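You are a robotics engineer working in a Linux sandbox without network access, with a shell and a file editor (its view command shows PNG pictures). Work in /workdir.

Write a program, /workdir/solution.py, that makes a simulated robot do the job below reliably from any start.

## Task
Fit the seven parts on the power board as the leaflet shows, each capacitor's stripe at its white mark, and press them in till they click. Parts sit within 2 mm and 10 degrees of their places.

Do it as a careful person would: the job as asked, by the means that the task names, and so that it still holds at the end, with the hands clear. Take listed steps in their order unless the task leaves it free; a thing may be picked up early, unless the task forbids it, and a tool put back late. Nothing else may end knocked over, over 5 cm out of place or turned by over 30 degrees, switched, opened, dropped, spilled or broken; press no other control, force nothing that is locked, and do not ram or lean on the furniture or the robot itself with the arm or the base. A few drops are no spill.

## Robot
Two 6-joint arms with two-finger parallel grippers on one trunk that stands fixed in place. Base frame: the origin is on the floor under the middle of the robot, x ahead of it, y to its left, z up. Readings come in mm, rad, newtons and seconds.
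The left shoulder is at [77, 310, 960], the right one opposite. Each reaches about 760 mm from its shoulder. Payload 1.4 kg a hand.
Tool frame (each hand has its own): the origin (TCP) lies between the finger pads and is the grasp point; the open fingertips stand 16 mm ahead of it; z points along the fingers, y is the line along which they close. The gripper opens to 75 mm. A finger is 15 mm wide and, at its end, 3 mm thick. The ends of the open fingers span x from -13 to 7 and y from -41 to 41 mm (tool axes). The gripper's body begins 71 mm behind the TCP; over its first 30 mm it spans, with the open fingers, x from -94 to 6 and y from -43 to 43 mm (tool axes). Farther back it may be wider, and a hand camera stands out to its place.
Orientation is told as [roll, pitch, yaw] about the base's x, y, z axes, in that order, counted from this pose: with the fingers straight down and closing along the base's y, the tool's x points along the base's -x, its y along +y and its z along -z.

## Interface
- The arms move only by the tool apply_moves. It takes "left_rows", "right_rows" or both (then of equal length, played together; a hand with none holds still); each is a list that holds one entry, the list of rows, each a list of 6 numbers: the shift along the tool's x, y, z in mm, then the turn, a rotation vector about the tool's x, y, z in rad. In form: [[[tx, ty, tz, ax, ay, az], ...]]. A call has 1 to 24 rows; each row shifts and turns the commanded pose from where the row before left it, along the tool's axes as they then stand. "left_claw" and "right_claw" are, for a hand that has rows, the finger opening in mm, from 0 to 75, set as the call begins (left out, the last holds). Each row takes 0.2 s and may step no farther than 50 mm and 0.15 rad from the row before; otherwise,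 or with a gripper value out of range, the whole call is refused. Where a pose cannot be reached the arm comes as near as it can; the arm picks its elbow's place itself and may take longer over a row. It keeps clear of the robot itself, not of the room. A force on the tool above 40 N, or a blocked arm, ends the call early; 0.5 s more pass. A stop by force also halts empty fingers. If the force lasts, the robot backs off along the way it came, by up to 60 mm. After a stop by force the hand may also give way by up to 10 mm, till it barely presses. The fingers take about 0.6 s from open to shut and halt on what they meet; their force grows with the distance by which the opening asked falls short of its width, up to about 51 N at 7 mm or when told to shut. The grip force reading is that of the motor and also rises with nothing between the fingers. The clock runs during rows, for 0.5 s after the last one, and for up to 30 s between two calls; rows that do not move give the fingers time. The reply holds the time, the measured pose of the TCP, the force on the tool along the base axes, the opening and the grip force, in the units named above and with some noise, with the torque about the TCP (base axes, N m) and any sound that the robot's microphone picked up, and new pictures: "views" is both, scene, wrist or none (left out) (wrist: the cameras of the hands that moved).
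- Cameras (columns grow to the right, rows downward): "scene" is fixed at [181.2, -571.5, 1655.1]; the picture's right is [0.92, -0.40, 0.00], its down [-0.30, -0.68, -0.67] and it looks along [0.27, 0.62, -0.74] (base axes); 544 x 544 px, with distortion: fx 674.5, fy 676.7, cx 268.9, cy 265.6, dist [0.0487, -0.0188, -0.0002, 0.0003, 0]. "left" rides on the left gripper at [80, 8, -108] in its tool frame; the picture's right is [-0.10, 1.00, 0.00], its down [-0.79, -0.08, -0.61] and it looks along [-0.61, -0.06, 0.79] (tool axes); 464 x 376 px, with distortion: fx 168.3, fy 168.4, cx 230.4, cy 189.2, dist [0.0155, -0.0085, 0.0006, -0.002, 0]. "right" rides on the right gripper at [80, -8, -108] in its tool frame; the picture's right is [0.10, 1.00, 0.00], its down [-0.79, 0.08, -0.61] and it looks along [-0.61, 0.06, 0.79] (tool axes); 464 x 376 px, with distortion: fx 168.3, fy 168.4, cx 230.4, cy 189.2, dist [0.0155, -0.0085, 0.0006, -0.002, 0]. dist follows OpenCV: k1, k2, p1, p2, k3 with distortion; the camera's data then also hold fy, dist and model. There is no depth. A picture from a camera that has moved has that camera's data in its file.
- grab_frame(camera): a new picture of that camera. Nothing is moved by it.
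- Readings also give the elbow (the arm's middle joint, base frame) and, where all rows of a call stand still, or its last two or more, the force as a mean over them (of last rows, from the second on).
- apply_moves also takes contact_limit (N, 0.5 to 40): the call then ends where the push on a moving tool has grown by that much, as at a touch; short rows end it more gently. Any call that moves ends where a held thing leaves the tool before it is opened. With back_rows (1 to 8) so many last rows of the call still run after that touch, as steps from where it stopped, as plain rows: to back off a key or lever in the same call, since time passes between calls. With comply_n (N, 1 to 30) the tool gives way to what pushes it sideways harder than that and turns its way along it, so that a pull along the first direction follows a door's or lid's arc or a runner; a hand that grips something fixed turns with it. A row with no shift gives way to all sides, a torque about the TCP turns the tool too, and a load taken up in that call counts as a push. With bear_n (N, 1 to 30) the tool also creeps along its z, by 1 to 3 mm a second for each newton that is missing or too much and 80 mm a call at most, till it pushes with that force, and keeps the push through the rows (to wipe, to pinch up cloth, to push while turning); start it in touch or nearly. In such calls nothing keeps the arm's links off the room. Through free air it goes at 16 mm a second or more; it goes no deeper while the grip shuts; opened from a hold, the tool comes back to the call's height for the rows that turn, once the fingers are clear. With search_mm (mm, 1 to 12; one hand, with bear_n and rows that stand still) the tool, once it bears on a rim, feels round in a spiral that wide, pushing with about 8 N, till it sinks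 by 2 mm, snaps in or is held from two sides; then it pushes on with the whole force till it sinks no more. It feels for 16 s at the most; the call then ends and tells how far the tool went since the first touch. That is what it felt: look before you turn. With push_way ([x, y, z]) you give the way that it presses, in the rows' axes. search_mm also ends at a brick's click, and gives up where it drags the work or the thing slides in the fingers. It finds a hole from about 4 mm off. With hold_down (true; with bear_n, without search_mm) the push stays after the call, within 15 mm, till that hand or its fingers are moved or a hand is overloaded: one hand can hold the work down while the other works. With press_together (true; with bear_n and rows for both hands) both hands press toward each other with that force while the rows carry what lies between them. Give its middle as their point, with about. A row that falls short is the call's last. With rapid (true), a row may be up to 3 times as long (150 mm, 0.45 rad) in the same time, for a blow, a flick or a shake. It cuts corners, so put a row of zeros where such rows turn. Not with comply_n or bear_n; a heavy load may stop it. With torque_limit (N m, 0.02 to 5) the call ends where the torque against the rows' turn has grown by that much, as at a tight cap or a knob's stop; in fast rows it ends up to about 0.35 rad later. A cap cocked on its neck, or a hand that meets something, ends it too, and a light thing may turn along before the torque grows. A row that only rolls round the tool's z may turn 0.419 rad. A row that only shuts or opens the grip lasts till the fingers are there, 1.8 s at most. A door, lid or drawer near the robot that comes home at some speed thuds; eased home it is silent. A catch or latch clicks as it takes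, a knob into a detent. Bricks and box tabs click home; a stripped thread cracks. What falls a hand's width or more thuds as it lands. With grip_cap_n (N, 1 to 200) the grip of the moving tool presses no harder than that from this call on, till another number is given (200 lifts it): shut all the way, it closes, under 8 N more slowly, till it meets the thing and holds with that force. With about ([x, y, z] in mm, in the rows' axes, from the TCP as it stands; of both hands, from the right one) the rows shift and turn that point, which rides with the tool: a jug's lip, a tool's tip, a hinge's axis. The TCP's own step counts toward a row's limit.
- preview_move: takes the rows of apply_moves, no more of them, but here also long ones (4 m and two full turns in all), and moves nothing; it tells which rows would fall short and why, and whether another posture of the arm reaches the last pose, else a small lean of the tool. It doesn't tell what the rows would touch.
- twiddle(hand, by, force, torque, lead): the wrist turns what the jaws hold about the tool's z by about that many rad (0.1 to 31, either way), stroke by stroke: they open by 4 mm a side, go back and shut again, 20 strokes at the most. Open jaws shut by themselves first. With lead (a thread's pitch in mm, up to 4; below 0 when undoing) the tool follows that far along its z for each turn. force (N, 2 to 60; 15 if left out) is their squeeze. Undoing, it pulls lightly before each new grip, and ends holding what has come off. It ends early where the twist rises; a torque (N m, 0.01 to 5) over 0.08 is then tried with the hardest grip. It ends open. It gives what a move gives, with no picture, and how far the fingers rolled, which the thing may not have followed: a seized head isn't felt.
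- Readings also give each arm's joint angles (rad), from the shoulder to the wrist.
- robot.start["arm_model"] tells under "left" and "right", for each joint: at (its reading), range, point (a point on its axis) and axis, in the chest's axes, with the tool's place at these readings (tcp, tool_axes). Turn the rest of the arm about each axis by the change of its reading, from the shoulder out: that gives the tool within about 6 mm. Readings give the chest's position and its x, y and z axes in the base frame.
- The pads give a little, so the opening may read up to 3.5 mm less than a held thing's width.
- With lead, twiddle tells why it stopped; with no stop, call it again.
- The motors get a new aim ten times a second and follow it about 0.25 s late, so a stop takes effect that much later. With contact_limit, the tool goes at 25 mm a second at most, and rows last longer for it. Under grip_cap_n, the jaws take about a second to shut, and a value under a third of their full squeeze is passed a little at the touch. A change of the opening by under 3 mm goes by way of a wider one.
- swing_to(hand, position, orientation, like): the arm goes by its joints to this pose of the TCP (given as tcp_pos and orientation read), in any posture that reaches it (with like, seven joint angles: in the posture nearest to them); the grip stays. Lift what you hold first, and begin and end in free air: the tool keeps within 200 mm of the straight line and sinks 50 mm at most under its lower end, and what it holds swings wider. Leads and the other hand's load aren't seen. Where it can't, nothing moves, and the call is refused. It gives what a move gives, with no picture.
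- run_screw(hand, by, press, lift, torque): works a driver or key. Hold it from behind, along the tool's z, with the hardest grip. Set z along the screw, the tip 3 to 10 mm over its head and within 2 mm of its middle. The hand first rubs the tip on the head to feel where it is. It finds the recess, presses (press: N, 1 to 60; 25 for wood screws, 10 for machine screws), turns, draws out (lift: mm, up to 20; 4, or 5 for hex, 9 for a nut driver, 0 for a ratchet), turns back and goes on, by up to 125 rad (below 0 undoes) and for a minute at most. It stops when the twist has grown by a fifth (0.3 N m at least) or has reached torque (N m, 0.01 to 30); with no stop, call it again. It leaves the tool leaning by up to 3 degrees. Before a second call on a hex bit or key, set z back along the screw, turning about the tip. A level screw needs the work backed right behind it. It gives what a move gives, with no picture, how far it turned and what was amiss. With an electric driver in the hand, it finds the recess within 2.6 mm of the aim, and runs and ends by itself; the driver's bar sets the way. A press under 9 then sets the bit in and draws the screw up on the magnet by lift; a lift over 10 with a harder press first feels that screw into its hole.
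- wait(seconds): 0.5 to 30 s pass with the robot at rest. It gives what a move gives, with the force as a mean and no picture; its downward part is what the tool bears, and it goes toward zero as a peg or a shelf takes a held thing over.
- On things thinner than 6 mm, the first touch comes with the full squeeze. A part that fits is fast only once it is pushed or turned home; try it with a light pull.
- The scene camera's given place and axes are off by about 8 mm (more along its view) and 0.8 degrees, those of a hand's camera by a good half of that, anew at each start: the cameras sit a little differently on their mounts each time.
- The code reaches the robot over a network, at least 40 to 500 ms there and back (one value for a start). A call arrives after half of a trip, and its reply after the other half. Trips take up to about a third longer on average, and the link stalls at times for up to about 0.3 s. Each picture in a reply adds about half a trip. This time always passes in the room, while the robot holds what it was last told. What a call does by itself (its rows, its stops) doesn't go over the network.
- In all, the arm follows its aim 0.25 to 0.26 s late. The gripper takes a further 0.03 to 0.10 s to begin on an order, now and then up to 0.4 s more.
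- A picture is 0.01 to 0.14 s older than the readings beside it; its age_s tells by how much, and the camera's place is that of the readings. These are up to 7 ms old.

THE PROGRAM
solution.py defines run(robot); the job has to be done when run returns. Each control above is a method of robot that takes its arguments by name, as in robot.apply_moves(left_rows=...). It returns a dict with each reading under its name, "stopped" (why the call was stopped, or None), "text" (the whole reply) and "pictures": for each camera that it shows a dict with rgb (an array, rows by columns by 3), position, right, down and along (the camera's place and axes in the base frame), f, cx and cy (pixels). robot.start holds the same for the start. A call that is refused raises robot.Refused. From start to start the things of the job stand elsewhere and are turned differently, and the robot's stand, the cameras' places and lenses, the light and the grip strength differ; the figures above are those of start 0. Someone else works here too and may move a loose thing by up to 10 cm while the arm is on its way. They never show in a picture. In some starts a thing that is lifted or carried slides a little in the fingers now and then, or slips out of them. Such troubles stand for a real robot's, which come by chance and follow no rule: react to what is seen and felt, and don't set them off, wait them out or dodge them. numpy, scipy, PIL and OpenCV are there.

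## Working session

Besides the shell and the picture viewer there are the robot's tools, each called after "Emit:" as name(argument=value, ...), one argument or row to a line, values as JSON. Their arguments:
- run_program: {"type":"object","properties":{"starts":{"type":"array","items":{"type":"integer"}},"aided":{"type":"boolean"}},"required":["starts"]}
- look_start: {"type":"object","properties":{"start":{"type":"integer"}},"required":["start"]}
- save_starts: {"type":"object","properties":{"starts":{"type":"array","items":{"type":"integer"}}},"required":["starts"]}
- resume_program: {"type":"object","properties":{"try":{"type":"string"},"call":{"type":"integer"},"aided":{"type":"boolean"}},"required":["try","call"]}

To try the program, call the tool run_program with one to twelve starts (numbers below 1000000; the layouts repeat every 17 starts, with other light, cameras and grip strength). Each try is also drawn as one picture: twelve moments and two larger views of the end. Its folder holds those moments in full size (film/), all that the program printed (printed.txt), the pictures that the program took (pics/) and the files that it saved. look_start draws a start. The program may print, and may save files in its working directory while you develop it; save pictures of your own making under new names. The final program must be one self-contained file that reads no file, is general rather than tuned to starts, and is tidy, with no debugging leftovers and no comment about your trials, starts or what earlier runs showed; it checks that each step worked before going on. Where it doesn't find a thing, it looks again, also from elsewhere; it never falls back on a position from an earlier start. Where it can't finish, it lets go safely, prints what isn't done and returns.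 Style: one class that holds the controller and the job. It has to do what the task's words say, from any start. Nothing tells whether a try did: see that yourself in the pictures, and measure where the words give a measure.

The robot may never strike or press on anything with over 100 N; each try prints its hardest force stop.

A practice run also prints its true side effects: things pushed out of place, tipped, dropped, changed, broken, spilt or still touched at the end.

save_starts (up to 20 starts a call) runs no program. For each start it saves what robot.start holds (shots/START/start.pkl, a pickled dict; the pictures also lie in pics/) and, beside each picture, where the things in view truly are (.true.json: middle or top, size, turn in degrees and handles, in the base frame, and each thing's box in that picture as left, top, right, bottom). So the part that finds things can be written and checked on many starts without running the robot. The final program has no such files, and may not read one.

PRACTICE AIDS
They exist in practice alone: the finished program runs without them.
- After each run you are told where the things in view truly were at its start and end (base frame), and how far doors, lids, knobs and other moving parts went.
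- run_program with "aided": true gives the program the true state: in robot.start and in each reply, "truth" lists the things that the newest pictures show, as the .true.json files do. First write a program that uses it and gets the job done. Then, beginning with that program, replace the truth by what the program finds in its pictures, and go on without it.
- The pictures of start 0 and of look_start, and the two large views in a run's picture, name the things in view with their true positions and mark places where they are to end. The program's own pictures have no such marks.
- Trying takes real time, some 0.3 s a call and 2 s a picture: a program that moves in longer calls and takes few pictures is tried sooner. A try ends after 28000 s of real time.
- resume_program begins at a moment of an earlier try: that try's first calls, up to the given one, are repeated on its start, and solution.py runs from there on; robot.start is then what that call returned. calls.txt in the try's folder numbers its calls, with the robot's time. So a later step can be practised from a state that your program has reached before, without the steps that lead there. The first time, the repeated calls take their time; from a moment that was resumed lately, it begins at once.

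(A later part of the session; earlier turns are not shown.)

```bash
cd /workdir; ls -la dev/*.py | awk '{print $5,$8,$9}' | sort -k2 | tr '\n' ';'; echo; grep -l -i "stick\|stribeck\|static\|fs\b" dev/*.py; cat dev/p8.py | head -80
```

```text
4552 00:46 dev/base1.py;1763 00:46 dev/p2.py;1159 00:53 dev/t8.py;365 00:55 dev/t9.py;2664 01:02 dev/t10.py;3009 01:04 dev/p3.py;610 01:13 dev/lay.py;806 01:14 dev/t11.py;741 01:15 dev/t12.py;1338 01:17 dev/t13.py;1163 01:18 dev/t14.py;1435 01:19 dev/t15.py;462 01:21 dev/build.py;2279 01:21 dev/ex.py;4426 01:22 dev/p4.py;327 01:38 dev/t16.py;1010 01:39 dev/t17.py;648 01:40 dev/t18.py;892 01:42 dev/t19.py;1034 01:43 dev/t20.py;798 01:48 dev/t21.py;2166 01:50 dev/p5.py;778 01:58 dev/t22.py;515 02:05 dev/t23.py;690 02:06 dev/t24.py;623 02:06 dev/t25.py;408 02:07 dev/t26.py;261 02:07 dev/t27.py;1616 02:19 dev/t30.py;1122 02:19 dev/t31.py;1005 02:21 dev/t32.py;2911 02:27 dev/fake.py;6926 02:30 dev/p6.py;1033 02:52 dev/t33.py;595 02:52 dev/t34.py;1180 02:52 dev/t35.py;560 02:57 dev/t36.py;595 02:58 dev/fake2.py;1900 02:58 dev/p7.py;1665 02:58 dev/res.py;199 03:07 dev/t37.py;963 03:11 dev/t38.py;779 03:12 dev/t39.py;983 03:15 dev/t28.py;1024 03:18 dev/t40.py;933 03:19 dev/t41.py;1676 03:25 dev/t29.py;350 03:30 dev/t42.py;3484 03:30 dev/t43.py;1032 03:35 dev/t44.py;6249 03:43 dev/p8.py;909 04:07 dev/t45.py;1327 04:10 dev/t46.py;685 04:11 dev/t47.py;1522 04:15 dev/t48.py;1750 04:45 dev/t50.py;8560 04:57 dev/sim.py;129 05:13 dev/ed.py;307 05:20 dev/p9.py;522 05:20 dev/rec.py;7471 05:56 dev/lib.py;1181 06:02 dev/names15.py;2019 06:14 dev/dbg.py;917 06:49 dev/summ.py;959 06:51 dev/joints.py;1853 16:30 dev/base0.py;817 16:32 dev/mont.py;1208 16:33 dev/t1.py;499 16:35 dev/t2.py;491 16:38 dev/t3.py;736 16:39 dev/camu.py;750 16:39 dev/t4.py;1574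 16:40 dev/p1.py;694 16:43 dev/t5.py;1767 16:45 dev/t6.py;1485 16:46 dev/t7.py;4588 16:48 dev/bfit.py;
dev/bfit.py
dev/mont.py
dev/t28.py
dev/t29.py
dev/t43.py
dev/t7.py
def close_views(f,h,C):
    seen=[];V=[]
    for c in sorted(C,key=lambda c:c[0]):
        for n in range(3):
            B=[unit((p-c)[:2]) for p,cam in seen if norm(p-c)<175 and in_picture(f.lens[h],project(f.lens[h],cam,c),25).all()]
            spread=max([np.arccos(np.clip(a@b,-1,1)) for a in B for b in B]+[0])
            if len(B)>=2 and spread>80*DEG: break
            q=f.viewpoint(h,c,lambda p:norm(p-c)/70+max([unit((p-c)[:2])@b for b in B]+[-1]),(100,120,145,170),(40,52,64))
            if q is None: break
            f.travel(h,q,views='wrist');V.append(f.look(h));cam=f.camera(V[-1]);seen.append((cam[:3,3],cam))
    return V

STIFF=np.array([80,80,80,10,10,10.])*1e3
def held_lead(f,h,way):
    out,last,sign=[],f.joints[h],np.zeros(6)
    for q in way:
        sign=np.clip(sign+(q-last)/0.001,-1,1);out.append(q+DEAD_BAND*sign);last=q
    return out
def cycle(f,h,seat,aim,var,g):
    held=f.held[h];kind=held.part.kind;pin=kind.tips[norm(kind.tips[:,:2]-kind.tips.mean(0)[:2],axis=1).argmax()]*(1,1,0)
    axis=unit(np.cross(UP,pin-kind.tips.mean(0)*(1,1,0)))
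    def Q(x,y,z,yaw=0,tilt=0):
        T=pose(None,pin-4*UP)@pose(turn(axis*tilt*DEG))@pose(None,4*UP-pin)
        return f.joints_along(h,[seat@pose(rot_z((yaw+aim[2])*DEG),(x+aim[0],y+aim[1],z))@T@inv(held.grip)])[0]
    J=jacobian(h,Q(0,0,0),carry(seat,(0,0,-4)))[:3]
    N,R,lam,Y,tilt=((0,0,0,0,0),(1.5,2.5,.3,4,0),(3,2.5,.4,4,0),(3,0,0,5,0),(3,2.5,0,4,0),(0,2,0,4,0),(2.5,2.5,.4,0,6))[var]
    rows=[((0,0,z,0,tilt),(0,0,0)) for z in (10,9,7,5)+((3,) if var!=5 else ())]
    n=(0,14,14,8,16,15,11)[var];th=g.uniform(0,6.28)
    for k in range(n):
        t=(k+1)/(n+1);e=np.array([np.cos(th+k*6.283/(6 if var!=4 else 9)),np.sin(th+k*6.283/(6 if var!=4 else 9))])*np.sin(np.pi*t)**.7
        z,F=3,N
        if var==5: z=5.5-5*t
        if var==4 and k%4 in (2,3): z,F=5.5,0
        rows.append(((*(R*e),z,Y*np.sin(k*6.283/4.6+.7),tilt),(*(lam*N*e),-F)))
    if var==6: rows+=[((0,0,3,y,tl),(0,0,-3)) for y,tl in ((0,3),(4,0),(0,0),(-4,0),(-2,0))]
    rows+=[((0,0,0,0,0),(0,0,-F)) for F in (3.5,5)]
    way=held_lead(f,h,[Q(*p) for p,F in rows]);f.heard=''
    return f.drive({h:[q+J.T@(seat[:3,:3]@F)/STIFF for q,(p,F) in zip(way,rows)]},0)
def trials(f,h,part,st):
    held=f.held[h];gr=held.grasp.copy();gr['tool']=inv(held.grip);c,k=f.seat_costs(part,h,np.array([gr]));seat=f.seats(part)[k[0]];rel=inv(f.board)@seat;g=np.random.default_rng(st)
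    f.travel(h,f.joints_along(h,[shift(z=HOVER)@seat@inv(held.grip)])[0])
    def where(): return deg6(twist_of(inv(seat)@f.tool(h)@held.grip))
    def relook():
        f.straight(h,shift(z=16)@seat@inv(held.grip),views='wrist');heard=f.heard;v=f.look(h);f.sight_board(v);f.fit_in_hand(h,[v])
        B=f.camera(v)@inv(v.on_board) if v.on_board is not None else f.board
        f.log('relook',heard,'seat moved',deg6(twist_of(inv(seat)@B@rel)),'open',f.opening(h));return B@rel
    seat=relook();t0=f.reply['clock'];n=st;fails=0
    f.log('tool',np.degrees(np.arccos(-f.tool(h)[2,2])),f.joints[h])
    for _ in range(90):
        var=n%7;n+=1;s=(n//7%2)*1.0+max(0,fails-7)*.1;s=min(s,2.);aim=g.normal(0,1,3)*(s,s,2*s)
        try: ok=cycle(f,h,seat,aim,var,g)
        except Mishap: f.log('skip',var);continue
        w=where();first=f.heard
        if not f.heard and w[2]<.3:
            q=f.joints[h];J=jacobian(h,q,carry(seat,(0,0,0)))[:3]
            f.drive({h:[q+J.T@(0,0,-F)/STIFF for F in (8,11,14)]},0);f.log('  harder',where(),f.force(h),f.heard)
        f.log('CYCLE',var,int('snap' in first),int('snap' in f.heard),aim,w,seat[:3,:3].T@f.force(h),f.heard,'' if ok else extra(f))
        fails+=1
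        if f.heard:
            fails=0
            if f.reply['clock']-t0>360: break
            f.heard='';seat=relook()
        elif fails%8==0: seat=relook()
        if f.reply['clock']-t0>420: break
    f.heard='';q=f.joints[h];J=jacobian(h,q,carry(seat,(0,0,0)))[:3];f.drive({h:[q+J.T@(0,0,-1)/STIFF]},1);f.log('relaxed',where(),f.force(h),f.heard)
    f.set_claw(h,held.grasp['width']+RELEASE_ROOM);f.log('opened',where(),f.force(h),f.heard);f.held[h]=None
    f.straight(h,shift(z=HOVER)@f.tool(h),views='wrist');f.log('lifted',f.heard);part.pose=seat
def run(robot):
    watchdog(1900)
    st=int(os.getcwd().split('start')[-1]);t=Tape(robot);f=BoardFitter(t);truth={}
    want={8:JACK,10:JACK,6:CHOKE,15:CHOKE,4:SMALL_CAP,11:SMALL_CAP,0:TRANSFORMER,7:TRANSFORMER,1:HEAT_SINK,3:HEAT_SINK,5:LARGE_CAP,9:LARGE_CAP}[st%17]
    for x in json.load(open('/workdir/dev/truth.json'))[str(st%17)]:
        if x['name'] in [k.name for k,_ in LEAFLET]: truth[(x['name'],tuple(x['centre']))]=x
    views=f.survey();f.find_blocks(views);del f.fixtures['unseen parts']
    for k,(n,c) in enumerate(truth): f.fixtures[k]=fixture(shift(*c),(25,25,24))
    todo=list(LEAFLET);h='left' if want in (CHOKE,TRANSFORMER,HEAT_SINK) else 'right';s=SIDE[h]
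    f.park(OTHER[h]);V=close_views(f,h,[np.array(c) for n,c in truth if c[1]*s>0]);views+=V
    for k,((n,c),x) in enumerate(truth.items()):
        if c[1]*s<0: continue
        step=[z for z in todo if z[0].name==n][0];todo.remove(step);F=f.identify(np.array(c,float),V,[step[0]],14)
```

```bash
cd /workdir; cat dev/t43.py; python3 - <<'E'
import glob,re,collections
S=collections.defaultdict(lambda:[0,0])
for d in sorted(glob.glob('/workdir/runs/014_start*')):
    row=collections.defaultdict(str)
    for l in open(d+'/out.txt'):
        w=l.split()
        if len(w)>4 and w[1]=='CYCLE': row[w[2]]+='*' if w[4]=='1' else '.';S[w[2]][0]+=int(w[4]);S[w[2]][1]+=1
    print(d[-4:],int(d[-4:])%17,dict(sorted(row.items())))
print(dict(S))
E
```

```text
from lib import *
def mk(k,solids):
    import copy;k=copy.copy(k);k.solids=solids+[rod("metal",2,(x,y,-2.2),.55,4.4) for x,y,_ in k.tips]
    mats=["white" if face>=STRIPE else s.material for s in k.solids for face in range(FACES)];sh=[MATERIALS[m] for m in mats]
    k.colours=np.array([c for c,_,_ in sh])@OPPONENT.T;k.spreads=np.array([(l,h,h*.6) for _,l,h in sh]);return k
def jack(x0=-11,x1=8,w=6.5,h=11,nz=6,nr=4.2,nx=11,hr=3,b0=-8.6,b1=-6.4,bz=3,l0=.5,l1=4.5,ly=0,lw=1):
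    return [slab("black",(x0,x1),(-w,w),(0,h)),rod("metal",0,(nx-1.7,0,nz),nr,3.4),rod("black",0,(nx-.4,0,nz),hr,1.),slab("metal",(b0,b1),(-w-.2,w+.2),(bz,h+.2)),slab("white",(l0,l1),(ly-lw,ly+lw),(10,h+.1))]
def choke(bx=11,by=7,bz=3,cz=13.3,R=6.8,r1=3.7,r2=2.9,w1=9,w2=7,cr=3.0):
    S=[slab("black",(-bx,bx),(-by,by),(0,bz))]
    for a in np.arange(14)*360/14:
        wound=abs(math.sin(a*DEG))>.3;S.append(rod("copper" if wound else "green",1,(R*math.sin(a*DEG),0,cz+R*math.cos(a*DEG)),r1 if wound else r2,w1 if wound else w2))
    return S
def trans(bx=13,by=13,bz=3,cx=14.8,cy=6.5,c0=3.5,c1=24.8,wx=10,wy=12,w0=3.5,w1=20.5,ty=5,t0=4,dy=-9.5,dr=1.8,dx=0):
    return [slab("black",(-bx,bx),(-by,by),(0,bz)),slab("black",(-cx,cx),(-cy,cy),(c0,c1)),slab("yellow",(-wx,wx),(-wy,wy),(w0,w1)),slab("yellow",(-cx-.2,cx+.2),(-ty,ty),(t0,c1+.2)),rod("red",2,(dx,dy,w1+.1),dr,.8)]
def sink(w=12,p0=-2.7,p1=.3,h=27,z0=0,f1=7.5,ft=.7,cx=5,cy=-7.5,c0=0,c1=13.5,ty=-4,t1=20.5,sz=17.3,sr=2.6,sy=-5.7):
    return [slab("metal",(-w,w),(p0,p1),(z0,h)),slab("black",(-cx,cx),(cy,p0),(c0,c1)),slab("metal",(-cx,cx),(ty,p0),(c1,t1)),rod("black",1,(0,sy+1,sz),sr,2)]+[slab("metal",(x-ft,x+ft),(p1,f1),(z0,h)) for x in np.linspace(ft-w,w-ft,6)]
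def small(r=6.5,h=21,z0=0,st=3.6,tr=4.94): return [rod("blue",2,(0,0,(h+z0)/2),r,h-z0,stripe=st*10*DEG),rod("metal",2,(0,0,h-.4),tr,1.)]
def large(r=11,h=31,z0=0,st=3.6,tr=8.36): return [rod("black",2,(0,0,(h+z0)/2),r,h-z0,stripe=st*10*DEG),rod("metal",2,(0,0,h-.4),tr,1.)]
B={'barrel jack':jack,'ring choke':choke,'transformer':trans,'heat sink':sink,'small capacitor':small,'large capacitor':large}
import inspect
BAD={(2,'heat sink'),(6,'heat sink'),(13,'large capacitor'),(0,'heat sink')}
for key in sys.argv[1:]:
    name=[n for n in B if n.startswith(key)][0];b=B[name];P={k:float(v.default) for k,v in inspect.signature(b).parameters.items()};P0=dict(P)
    D=[[T,S[:3]] for L in range(17) if L not in(12,14) for n,T,sl,S in pickle.load(open(f'/tmp/fit{L}.pkl','rb'))[0] if n==name and (L,n) not in BAD][:16]
    def total(P):
        k=mk(KIND[name],b(**P));c=0
        for T,S,sl in D:
            N=np.diag([.01]*3+[3.]*3);p=np.zeros(6)
            for s,d in zip(S,sl):
                r=compare(k,pose(None,d)@T,s);c+=r.cost;N=N+r.normal;p=p+r.pull
            c-=p@np.linalg.solve(N,p)
        return c+sum(20*(P[k]-P0[k])**2 for k in P)
    t=time.time()
    for rnd,st in enumerate((.5,.35,.25)):
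        k=mk(KIND[name],b(**P))
        for d in D:
            r=refine(k,d[0],d[1],lying_prior(k,.03,2),(0,0));d[0]=r.pose;d[2:]=[r.slips]
        c=total(P);print(name,rnd,int(c),'%.0fs'%(time.time()-t),flush=True)
        for key in P:
            a,z=total({**P,key:P[key]-st}),total({**P,key:P[key]+st});cur=a+z-2*c
            mv=np.clip(st*(a-z)/2/cur,-2*st,2*st) if cur>0 else st*np.sign(a-z)
            n=total({**P,key:P[key]+mv})
            if n<c: P[key]+=mv;c=n
    print(name,int(c),{k:(P0[k],round(float(v),2)) for k,v in P.items()},flush=True)
1700 0 {'0': '......', '1': '.****.', '2': '.*...', '3': '.*.*..', '4': '...*.', '5': '.....', '6': '*.*...'}
1701 1 {'0': '............', '1': '**.*.**..*..', '2': '****..**...*', '3': '*....*.....', '4': '**........', '5': '....*..*...', '6': '...***.*...'}
1703 3 {'0': '...........', '1': '....*.*****', '2': '*.**..**..*', '3': '...*.......', '4': '.*.........', '5': '..........*', '6': '....*.**...'}
1704 4 {'0': '............', '1': '*...........', '2': '...........', '3': '*...........', '4': '.*..........', '5': '............', '6': '............'}
1705 5 {'0': '...........', '1': '.*.*...*...', '2': '...*...*...', '3': '...........', '4': '*...........', '5': '..***..*.*..', '6': '*..........*'}
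1706 6 {'0': '.........', '1': '.........', '2': '.........', '3': '.........', '4': '.........', '5': '....*..*..', '6': '..........'}
1707 7 {'0': '....*......', '1': '*......*...', '2': '*..*.......', '3': '..........*', '4': '*.**......*', '5': '*.........', '6': '*...*.**...'}
1708 8 {'0': '..........', '1': '*.********', '2': '*******.*', '3': '********.', '4': '******..*', '5': '.*..***..', '6': '.........'}
1709 9 {}
1710 10 {'0': '*.......*.', '1': '.*******..', '2': '***..*.**.*', '3': '***.....*..', '4': '*...*......', '5': '*********..', '6': '.....*....*'}
1711 11 {'0': '.*........', '1': '.....***..', '2': '..*..*....', '3': '...........', '4': '....**.*..*', '5': '..........', '6': '..........'}
1715 15 {'0': '............', '1': '..***.**....', '2': '.***..*.....', '3': '.*....*.....', '4': '.*.*..*.....', '5': '...........', '6': '......**'}
{'6': [19, 111], '0': [4, 114], '1': [46, 114], '2': [39, 112], '3': [21, 114], '4': [26, 113], '5': [24, 112]}
```

```bash
cd /workdir; wc -l src/*; cat src/00_head* src/10_cam* src/20_hand*
```

```text
   217 src/00_head.py
   173 src/10_cam.py
    80 src/20_hand.py
   159 src/30_parts.py
    90 src/35_grasp.py
   306 src/40_fit.py
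    97 src/45_map.py
   261 src/50_rig.py
   162 src/60_plan.py
   338 src/65_survey.py
   185 src/68_choose.py
   209 src/70_hold.py
   113 src/75_insert.py
    81 src/80_job.py
  2471 total
"""Fits the seven parts on the power board.

The hands' cameras find the board, whose print also calibrates the arms. Each part is found by fitting
a model of it to the pictures, picked up, passed to the other hand where it lies the wrong way, set
into its holes and pressed home. Lengths are in mm, angles in rad, poses are 4x4 matrices.
"""
import contextlib
import functools
import itertools
import math
import re
from types import SimpleNamespace as Record

import cv2
import numpy as np
from numpy.linalg import inv, norm
from scipy.spatial import ConvexHull
from scipy.spatial.transform import Rotation

cv2.setNumThreads(1)
DEG = math.pi / 180
UP = np.array([0.0, 0.0, 1.0])
TABLE_Z, BLOCK_Z, BOARD_Z = 760.0, 776.0, 791.0
TRUNK_X = 140.0


# ---------------------------------------------------------------- geometry

def turn(vector):
    return cv2.Rodrigues(np.array(vector, float))[0]


def turn_of(matrix):
    return cv2.Rodrigues(np.ascontiguousarray(matrix[:3, :3]))[0].ravel()


def rot_x(a):
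    c, s = math.cos(a), math.sin(a)
    return np.array([[1, 0, 0], [0, c, -s], [0, s, c]])


def rot_y(a):
    c, s = math.cos(a), math.sin(a)
    return np.array([[c, 0, s], [0, 1, 0], [-s, 0, c]])


def rot_z(a):
    c, s = math.cos(a), math.sin(a)
    return np.array([[c, -s, 0], [s, c, 0], [0, 0, 1]])


def pose(rotation=None, place=(0, 0, 0)):
    result = np.eye(4)
    result[:3, 3] = place
    if rotation is not None:
        result[:3, :3] = rotation
    return result


def shift(x=0.0, y=0.0, z=0.0):
    return pose(None, (x, y, z))


def twist(six):
    return pose(turn(six[3:]), six[:3])


def twist_of(frame):
    return np.r_[frame[:3, 3], turn_of(frame)]


def carry(frame, points):
    """Points, given in a frame or in each of a stack of frames, in the outer frame."""
    if frame.ndim > 2:
        return points @ frame[:, :3, :3].swapaxes(1, 2) + frame[:, None, :3, 3]
    return np.asarray(points) @ frame[:3, :3].T + frame[:3, 3]


def unit(vector):
    return np.asarray(vector) / (norm(vector) + 1e-12)


def turn_between(a, b):
    """The shortest turn that takes direction a to direction b."""
    axis = np.cross(a, b)
    if norm(axis) < 1e-9:
        axis = 1e-12 * np.cross(a, (0.6, 0.8, 0.1))
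    return turn(axis / norm(axis) * math.atan2(norm(axis), np.dot(a, b)))


def angle_between(a, b):
    return math.atan2(norm(np.cross(a, b)), np.dot(a, b))


def skew(v):
    return np.array([[0, -v[2], v[1]], [v[2], 0, -v[0]], [-v[1], v[0], 0]])


def line(start, end, step=40.0, angle=0.13):
    """Poses along the straight way from start to end."""
    way, spin = end[:3, 3] - start[:3, 3], turn_of(start[:3, :3].T @ end[:3, :3])
    count = max(1, math.ceil(max(norm(way) / step, norm(spin) / angle)))
    return [pose(start[:3, :3] @ turn(spin * k / count), start[:3, 3] + way * k / count)
            for k in range(1, count + 1)]


# ---------------------------------------------------------------- the arms

SIDE = {"left": 1, "right": -1}
OTHER = {"left": "right", "right": "left"}
DOWN = np.diag([-1.0, 1.0, -1.0])
ROOT = {hand: np.array([60.0, 300.0 * side, 960.0]) for hand, side in SIDE.items()}
WRIST_TO_TCP = np.array([44.0, 0.0, 166.3])
UPPER_ARM, FOREARM, FOREARM_BEND = 264.0, math.hypot(245, 60), math.atan2(60, 245)
LOWEST = np.array([-2.5, -1.51, 0.39, -1.51, -1.51, -2.035])
HIGHEST = np.array([2.5, 2.03, 3.03, 1.51, 1.51, 2.035])
DEAD_BAND = np.array([0.0043, 0.0135, 0.009, 0.008, 0.007, 0.007])
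STIFFNESS = np.array([80, 80, 80, 10, 10, 10]) * 1e3
PLAY = 0.003
# Spread and usual value of an arm's unknowns: joint zeros, sag per N m, play, base pose, camera mount.
SPREAD = np.r_[[0.03] * 6, 1e-5, 3e-4, 8e-4, 2e-3, 2e-3, 2e-3, 1e-3, [4e-4] * 5,
               [2.0] * 3, [0.008] * 3, 4.0, 4.0, 8.0, [0.01] * 3]
USUAL = np.r_[[0] * 6, 0, 5e-4, 1.7e-3, 5.5e-3, 6e-3, 6e-3, -2.8e-3, -5e-4, 0, 0, -7e-4, -8e-4, [0] * 12]


def tool_pose(place, yaw=0.0, pitch=0.0, roll=0.0):
    """The fingers point down, then lean forward by pitch, and the whole is turned by yaw."""
    return pose(rot_z(yaw) @ rot_y(-pitch) @ rot_x(roll) @ DOWN, place)


def chain(hand, q):
    """A point on each joint's axis, the axes, and the tool's pose."""
    yaw = rot_z(q[0])
    upper, fore, wrist = yaw @ rot_y(q[1]), yaw @ rot_y(q[1] + q[2] - math.pi / 2), yaw @ rot_y(sum(q[1:4]) - math.pi)
    shoulder = ROOT[hand] + 20 * yaw[:, 0]
    elbow = shoulder + UPPER_ARM * upper[:, 2]
    knuckle = elbow + fore @ (245, 0, 60)
    centre = knuckle - 74 * wrist[:, 2]
    tool = wrist @ rot_x(q[4]) @ rot_z(q[5]) @ DOWN
    points = np.array([ROOT[hand], shoulder, elbow, knuckle, centre, centre])
    axes = np.array([UP, yaw[:, 1], yaw[:, 1], yaw[:, 1], wrist[:, 0], -tool[:, 2]])
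    return points, axes, pose(tool, centre + tool @ WRIST_TO_TCP)


def forward(hand, q):
    return chain(hand, q)[2]


def solve(hand, frames):
    """The joint angles of a tool pose, or of a stack of them, whatever the joints' stops; nan if it is too far."""
    m = np.moveaxis(frames[..., :3, :3] @ DOWN, (-2, -1), (0, 1))
    x, y, z = np.moveaxis(frames[..., :3, 3] - frames[..., :3, :3] @ WRIST_TO_TCP - ROOT[hand], -1, 0)
    yaw = np.arctan2(y, x)
    ahead, aside = np.cos(yaw) * m[0] + np.sin(yaw) * m[1], np.cos(yaw) * m[1] - np.sin(yaw) * m[0]
    pitch = np.arctan2(ahead[2], m[2, 2])
    out, high = np.hypot(x, y) + 74 * np.sin(pitch) - 20, z + 74 * np.cos(pitch)
    bend = (out * out + high * high - UPPER_ARM ** 2 - FOREARM ** 2) / (2 * UPPER_ARM * FOREARM)
    bend = np.arccos(np.where(abs(bend) > 1, np.nan, bend))
    lean = np.arctan2(out, high) - np.arctan2(FOREARM * np.sin(bend), UPPER_ARM + FOREARM * np.cos(bend))
    elbow = bend + FOREARM_BEND
    return np.stack([yaw, lean, elbow, pitch + math.pi - lean - elbow,
                     -np.arctan2(aside[2], np.hypot(aside[0], aside[1])), np.arctan2(aside[0], aside[1])], -1)


def leeway(q):
    """How far the joints are from the nearest stop."""
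    return np.nan_to_num(np.minimum(q - LOWEST, HIGHEST - q).min(-1), nan=-1.0)


def inverse(hand, frame, margin=0.0):
    """The joint angles of a tool pose; None where the arm can't take it with that margin to its stops."""
    q = solve(hand, frame)
    return q if leeway(q) >= margin else None


def jacobian(hand, q, point):
    """How a point on the tool shifts and how the tool turns with each joint."""
    points, axes, _ = chain(hand, q)
    return np.vstack([np.cross(axes, point - points).T, axes.T])


def gravity_torque(hand, q):
    points, axes, tool = chain(hand, q)
    masses = np.array([1.4, 1.0, 0.45, 0.35, 0.55]) * 9.81e-3
    centres = np.array([(points[1] + points[2]) / 2, (points[2] + points[3]) / 2, 0.3 * points[3] + 0.7 * points[4],
                        points[4] + 10 * tool[:3, 2], points[4] + tool[:3, :3] @ (8, 0, 75)])
    borne = np.triu(np.ones((6, 6)))[:, 1:] * masses
    lever = borne @ centres - borne.sum(1)[:, None] * points
    return lever[:, 0] * axes[:, 1] - lever[:, 1] * axes[:, 0]


def joint_error(hand, unknowns, q, slack):
    """By how much the links stand off their motors' readings."""
    return unknowns[:6] + unknowns[6:12] * gravity_torque(hand, q) + unknowns[12:18] * slack


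def base_error(hand, unknowns):
    return pose(None, ROOT[hand]) @ twist(unknowns[18:24]) @ pose(None, -ROOT[hand])


def true_pose(hand, unknowns, q, slack):
    return base_error(hand, unknowns) @ forward(hand, q + joint_error(hand, unknowns, q, slack))


def joint_line(hand, start, end, step=45.0, angle=0.14):
    """Joint angles along the straight way in joint space, near enough to each other for one row each."""
    count = max(1, math.ceil(abs(end - start).max() / angle))
    while True:
        way = [start + (end - start) * k / count for k in range(count + 1)]
        frames = [forward(hand, q) for q in way]
        longest = max(max(norm(a[:3, 3] - b[:3, 3]) / step, norm(turn_of(a[:3, :3].T @ b[:3, :3])) / angle)
                      for a, b in zip(frames, frames[1:]))
        if longest <= 1:
            return way[1:]
        count = max(count + 1, int(count * longest))


# ---------------------------------------------------------------- cameras

def blur(image, sigma):
    return cv2.GaussianBlur(image, (0, 0), sigma)


def make_lens(picture):
    """A camera's inner data, with the ray of every pixel."""
    matrix = np.array([[picture["f"], 0, picture["cx"]], [0, picture["fy"], picture["cy"]], [0, 0, 1.0]])
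    dist = np.array(picture["dist"], float)
    rows, columns = picture["rgb"].shape[:2]
    grid = np.dstack(np.meshgrid(np.arange(columns), np.arange(rows))).reshape(-1, 1, 2).astype(float)
    rays = cv2.undistortPointsIter(grid, matrix, dist, None, None, (3, 20, 1e-6))
    straight = cv2.initUndistortRectifyMap(matrix, dist, None, matrix, (columns, rows), cv2.CV_32FC1)
    return Record(matrix=matrix, dist=dist, f=picture["f"], size=(columns, rows), straight=straight,
                  rays=rays.reshape(rows, columns, 2).astype(np.float32))


def balanced(view):
    return view.rgb / view.white.astype(np.float32)


def camera_pose(picture):
    axes = np.c_[picture["right"], picture["down"], picture["along"]]
    return pose(Rotation.from_matrix(axes).as_matrix(), picture["position"])


def project(lens, camera, points):
    """Pixels of points; those behind the camera or far to its side get a place outside the picture."""
    local = (np.reshape(points, (-1, 3)) - camera[:3, 3]) @ camera[:3, :3]
    depth = np.maximum(local[:, 2], 1e-3)
    x, y = local[:, 0] / depth, local[:, 1] / depth
    k1, k2, p1, p2, k3 = lens.dist
    r = np.minimum(x * x + y * y, 3.6)
    gain = 1 + r * (k1 + r * (k2 + r * k3))
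    pixels = np.c_[x * gain + 2 * p1 * x * y + p2 * (r + 2 * x * x), y * gain + p1 * (r + 2 * y * y) + 2 * p2 * x * y]
    pixels = pixels * lens.matrix[(0, 1), (0, 1)] + lens.matrix[:2, 2]
    pixels[r >= 3.6] = -999
    return pixels


def in_picture(lens, pixels, border=2):
    return ((pixels >= border) & (pixels <= np.array(lens.size) - 1 - border)).all(-1)


def fine_rays(lens, box, factor):
    """Rays through a grid that is factor times finer than the pixels of box (left, top, right, bottom)."""
    left, top, right, bottom = box
    return cv2.resize(lens.rays[top:bottom, left:right], None, fx=factor, fy=factor, interpolation=cv2.INTER_LINEAR)


def on_plane(rays, camera, height=0.0):
    """Where rays meet a level plane: x, y and depth."""
    r = camera[:3, :3].astype(np.float32)
    way = [rays[..., 0] * r[i, 0] + rays[..., 1] * r[i, 1] + r[i, 2] for i in range(3)]
    depth = np.float32(height - camera[2, 3]) / np.minimum(way[2], -1e-3)
    return depth * way[0] + np.float32(camera[0, 3]), depth * way[1] + np.float32(camera[1, 3]), depth


def from_above(lens, camera, image, xs, ys, height):
    """The picture as a map of a level plane."""
    cells = np.c_[(xs[1] - xs[0], 0, 0), (0, ys[1] - ys[0], 0), (xs[0], ys[0], height) - camera[:3, 3]]
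    warp = lens.matrix @ camera[:3, :3].T @ cells
    result = cv2.warpPerspective(cv2.remap(image, *lens.straight, cv2.INTER_LINEAR), warp, (len(xs), len(ys)),
                                 flags=cv2.INTER_LINEAR | cv2.WARP_INVERSE_MAP)
    result[warp[2, 0] * np.arange(len(xs)) + warp[2, 1] * np.arange(len(ys))[:, None] + warp[2, 2] < 1] = 0
    return result


def aimed_camera(target, distance, elevation, bearing, high, wide, spin):
    """A hand camera's place and its tool's axes, for a look at target. The angles are in degrees:
    high and wide tell where in the picture the target appears, spin rolls the hand about the line of sight."""
    aim = rot_z(bearing * DEG) @ rot_y((elevation - 90) * DEG) @ DOWN
    return pose(aim @ rot_z(spin * DEG) @ rot_y((37.6 - high) * DEG) @ rot_x(wide * DEG), target - distance * aim[:, 2])


# ---------------------------------------------------------------- the board's print

PRINT_SCALE = 8
OUTLINES = [(0, 20, 31.7, 27.7), (-43, -26, 23.7, 15.7), (3, -26.3, 25.7, 16.3), (52.4, -28, 24, 14.8)]
RINGS = [(-44, 20, 11.85, 14.1), (44, 29, 7.35, 9.7), (44, 2, 7.35, 9.7)]
HOLES = [(-44, 25), (-44, 15), (-4, 30), (4, 30), (-9, 10), (9, 10), (44, 31.5), (44, 26.5), (44, 4.5), (44, -0.5),
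         (-50.5, -26), (-35.5, -26), (-6, -27.5), (12, -27.5), (3, -32), (45, -28), (55, -28), (50, -32.5)]
CHIPS = [(-23, -8), (-18, -8), (27, -8), (27, 16), (27, 36)]


def draw_print():
    """The board's white print and pads, over 140 x 100 mm about its middle."""
    image = np.zeros((200 * PRINT_SCALE, 280 * PRINT_SCALE), np.uint8)

    def fill(points, shade):
        pixels = (np.array(points) + (70, 50)) * 2 * PRINT_SCALE - 0.5
        cv2.fillPoly(image, [np.round(pixels * 16).astype(np.int32)], shade, 8, 4)

    def arc(u, v, radius, half=math.pi):
        return [(u + radius * math.sin(a), v - radius * math.cos(a)) for a in np.linspace(-half, half, 60)]

    def box(u, v, width, height):
        return [(u + a * width / 2, v + b * height / 2) for a, b in ((-1, -1), (1, -1), (1, 1), (-1, 1))]

    for u, v, width, height in OUTLINES:
        fill(box(u, v, width + 0.6, height + 0.6), 255)
        fill(box(u, v, width - 0.6, height - 0.6), 0)
    for u, v, radius, reach in RINGS:
        fill(arc(u, v, radius + 0.3), 255)
        fill(arc(u, v, radius - 0.3), 0)
        fill([(u, v)] + arc(u, v, reach, 55 * DEG), 255)
    for u, v in HOLES:
        fill(arc(u, v, 2.0), 170)
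        fill(arc(u, v, 1.1), 0)
    for u, v in CHIPS:
        fill(box(u, v, 1.6, 3.2), 170)
    fill(arc(0, 3.5, 1.8), 190)
    return blur(cv2.resize(image, None, fx=0.5, fy=0.5, interpolation=cv2.INTER_AREA).astype(np.float32) / 255, 1.0)


PRINT = draw_print()


def search_print(lens, camera, red, reach, yaws, heights):
    """Coarse match of the print near where camera (its pose in the board's frame) expects it."""
    def detail(image):
        return blur(image, 1.2) - blur(image, 4)

    pattern = detail(cv2.resize(PRINT, (140, 100), interpolation=cv2.INTER_AREA))[10:-10, 6:-6]
    xs, ys = np.arange(-64 - reach, 64 + reach) + 0.5, np.arange(-40 - reach, 40 + reach) + 0.5
    best = (-1.0, camera)
    for height, yaw in itertools.product(heights, yaws):
        trial = pose(rot_z(yaw), (0, 0, height)) @ camera
        seen = np.clip(detail(from_above(lens, trial, red, xs, ys, 0.0)), -0.03, 0.08)
        scores = cv2.matchTemplate(seen, pattern, cv2.TM_CCOEFF_NORMED)
        row, column = np.unravel_index(scores.argmax(), scores.shape)
        if scores.max() > best[0]:
            best = (scores.max(), shift(reach - column, reach - row) @ trial)
    return best[1]


def align_print(lens, camera, red, hidden, sigmas):
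    """Refines the camera's pose in the board's frame. Gives it, its covariance and the match; None if unseen."""
    for sigma in np.repeat(sigmas, 2):
        u, v, depth = on_plane(lens.rays, camera)
        inside = (abs(u) < 64) & (abs(v) < 39) & ~hidden
        if inside.sum() < 500:
            return None
        left, top, width, height = cv2.boundingRect(inside.astype(np.uint8))
        crop = np.s_[top:top + height, left:left + width]
        mask = cv2.erode(inside[crop].astype(np.float32), np.ones((3, 3)), borderValue=0)
        near, wide, used = blur(mask, sigma) + 1e-6, blur(mask, 2 * sigma + 2) + 1e-6, mask > 0
        if used.sum() < 300:
            return None

        def band(image):
            return (blur(image * mask, sigma) / near - blur(image * mask, 2 * sigma + 2) / wide)[used]

        u, v, _ = on_plane(fine_rays(lens, (left, top, left + width, top + height), 3), camera)
        drawn = cv2.remap(PRINT, (u + 70) * PRINT_SCALE - 0.5, (v + 50) * PRINT_SCALE - 0.5, cv2.INTER_LINEAR)
        drawn = blur(cv2.resize(drawn, (width, height), interpolation=cv2.INTER_AREA), 0.8)
        x, y, z = lens.rays[crop][..., 0], lens.rays[crop][..., 1], depth[crop]
        gy, gx = (g * np.float32(lens.f) for g in np.gradient(drawn))
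        slopes = np.stack([band(s) for s in (gx / z, gy / z, -(gx * x + gy * y) / z, -gx * x * y - gy * (1 + y * y),
                                             gx * (1 + x * x) + gy * x * y, gy * x - gx * y)], 1).astype(float)
        expected, seen = band(drawn), band(red[crop])
        gain = expected @ seen / (expected @ expected + 1e-9)
        if gain < 0.02:
            return None
        miss = seen / gain - expected
        weight = 1 / (1 + (miss / 0.12) ** 2)
        normal = slopes.T @ (slopes * weight[:, None]) + 1e-6 * np.eye(6)
        camera = camera @ twist(np.linalg.solve(normal, slopes.T @ (miss * weight)))
    match = expected @ seen / math.sqrt((expected @ expected) * (seen @ seen))
    return camera, inv(normal) * np.mean(weight * miss ** 2) * 40, match


# ---------------------------------------------------------------- the hand's shape, in its tool frame

TIP_Z, FLAT_X, PALM_Z = 15.5, 6.5, -62.0
FINGER_Z = np.array([PALM_Z, -52, -40, -30, -19, -9, 0, 6, 11, TIP_Z])
FINGER_BACK = np.array([-97, -82, -61, -49, -38, -28.5, -20, -14.5, -10, -5.5])
FINGER_THICK = np.array([23.5, 23.5, 19, 15, 10.5, 7, 4.7, 3.7, 3.2, 2.8])


def outside(*beyond):
    """The distance from a shape, given how far a point lies beyond its bounds in ways square to each other."""
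    farthest = functools.reduce(np.maximum, beyond)
    return np.where(farthest > 0, np.sqrt(sum(np.maximum(part, 0) ** 2 for part in beyond)), farthest)


def box_distance(points, half):
    return outside(*(abs(points[..., k]) - half[k] for k in range(len(half))))


def box_points(half, spacing):
    """Points on the faces of a box about the origin."""
    grid = np.array(list(itertools.product(*(np.linspace(-h, h, math.ceil(2 * h / spacing) + 1) for h in half))))
    return grid[box_distance(grid, np.array(half)) > -1e-6]


def hand_boxes(hand, opening):
    """Middles and half sizes of the palm, the motor, the camera's stalk and the camera."""
    side = SIDE[hand]
    return (np.array([(-45, 0, -82), (-44, 0, -150), (28, 4 * side, -118), (81, 8 * side, -114)], float),
            np.array([(52, max(46, opening / 2 + 24), 20), (29, 29, 50), (45, 9, 7), (15, 12, 15)], float))


def off_pad(x, z):
    """How far a point lies outside the outline of the fingers, seen along the line that they close on."""
    along = np.maximum(np.maximum(z - TIP_Z, PALM_Z - z), (np.interp(z, FINGER_Z, FINGER_BACK) - x) * 0.72)
    return outside(along, x - FLAT_X)


def pad_share(x, z):
    """How well the fingers hold at a point."""
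    return np.clip((-off_pad(x, z) - 0.3) / 2.5, 0, 1)


def finger_distance(points, opening, stroke=0.0):
    """Distance of points from the fingers, with the room that each sweeps when it opens by a further stroke."""
    x, y, z = points[..., 0], abs(points[..., 1]) - opening / 2, points[..., 2]
    return outside(off_pad(x, z), np.maximum(-y, (y - stroke - np.interp(z, FINGER_Z, FINGER_THICK)) * 0.95))


def body_distance(points, hand, opening):
    return np.min([box_distance(points - middle, half) for middle, half in zip(*hand_boxes(hand, opening))], 0)


def hand_distance(points, hand, opening):
    return np.minimum(finger_distance(points, opening), body_distance(points, hand, opening))


def finger_points(opening, stroke=0.0):
    x = FLAT_X + (FINGER_BACK - FLAT_X) * np.array([0, 0.33, 0.67, 1])[:, None, None]
    y = (opening / 2 + (FINGER_THICK + stroke) * np.array([0, 1, 0, 1])[:, None]) * np.array([1, 1, -1, -1])[:, None]
    return np.stack(np.broadcast_arrays(x, y, FINGER_Z), -1).reshape(-1, 3)


@functools.lru_cache(None)
def body_points(hand, opening):
    return np.vstack([middle + box_points(half, 36) for middle, half in zip(*hand_boxes(hand, opening))])


@functools.lru_cache(None)
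def hand_points(hand, opening):
    return np.vstack([finger_points(opening), body_points(hand, opening)])


def arm_balls(hand, q):
    """Middles and radii of balls that cover the arm from its shoulder to its wrist."""
    _, shoulder, elbow, knuckle, wrist, _ = chain(hand, q)[0]
    middles = np.vstack([np.linspace(shoulder, elbow, 5), np.linspace(elbow, knuckle, 6)[1:],
                         (knuckle + wrist) / 2, wrist])
    return middles, np.array([55, 50, 50, 50, 62, 58, 52, 48, 46, 48, 48, 44.0])
```

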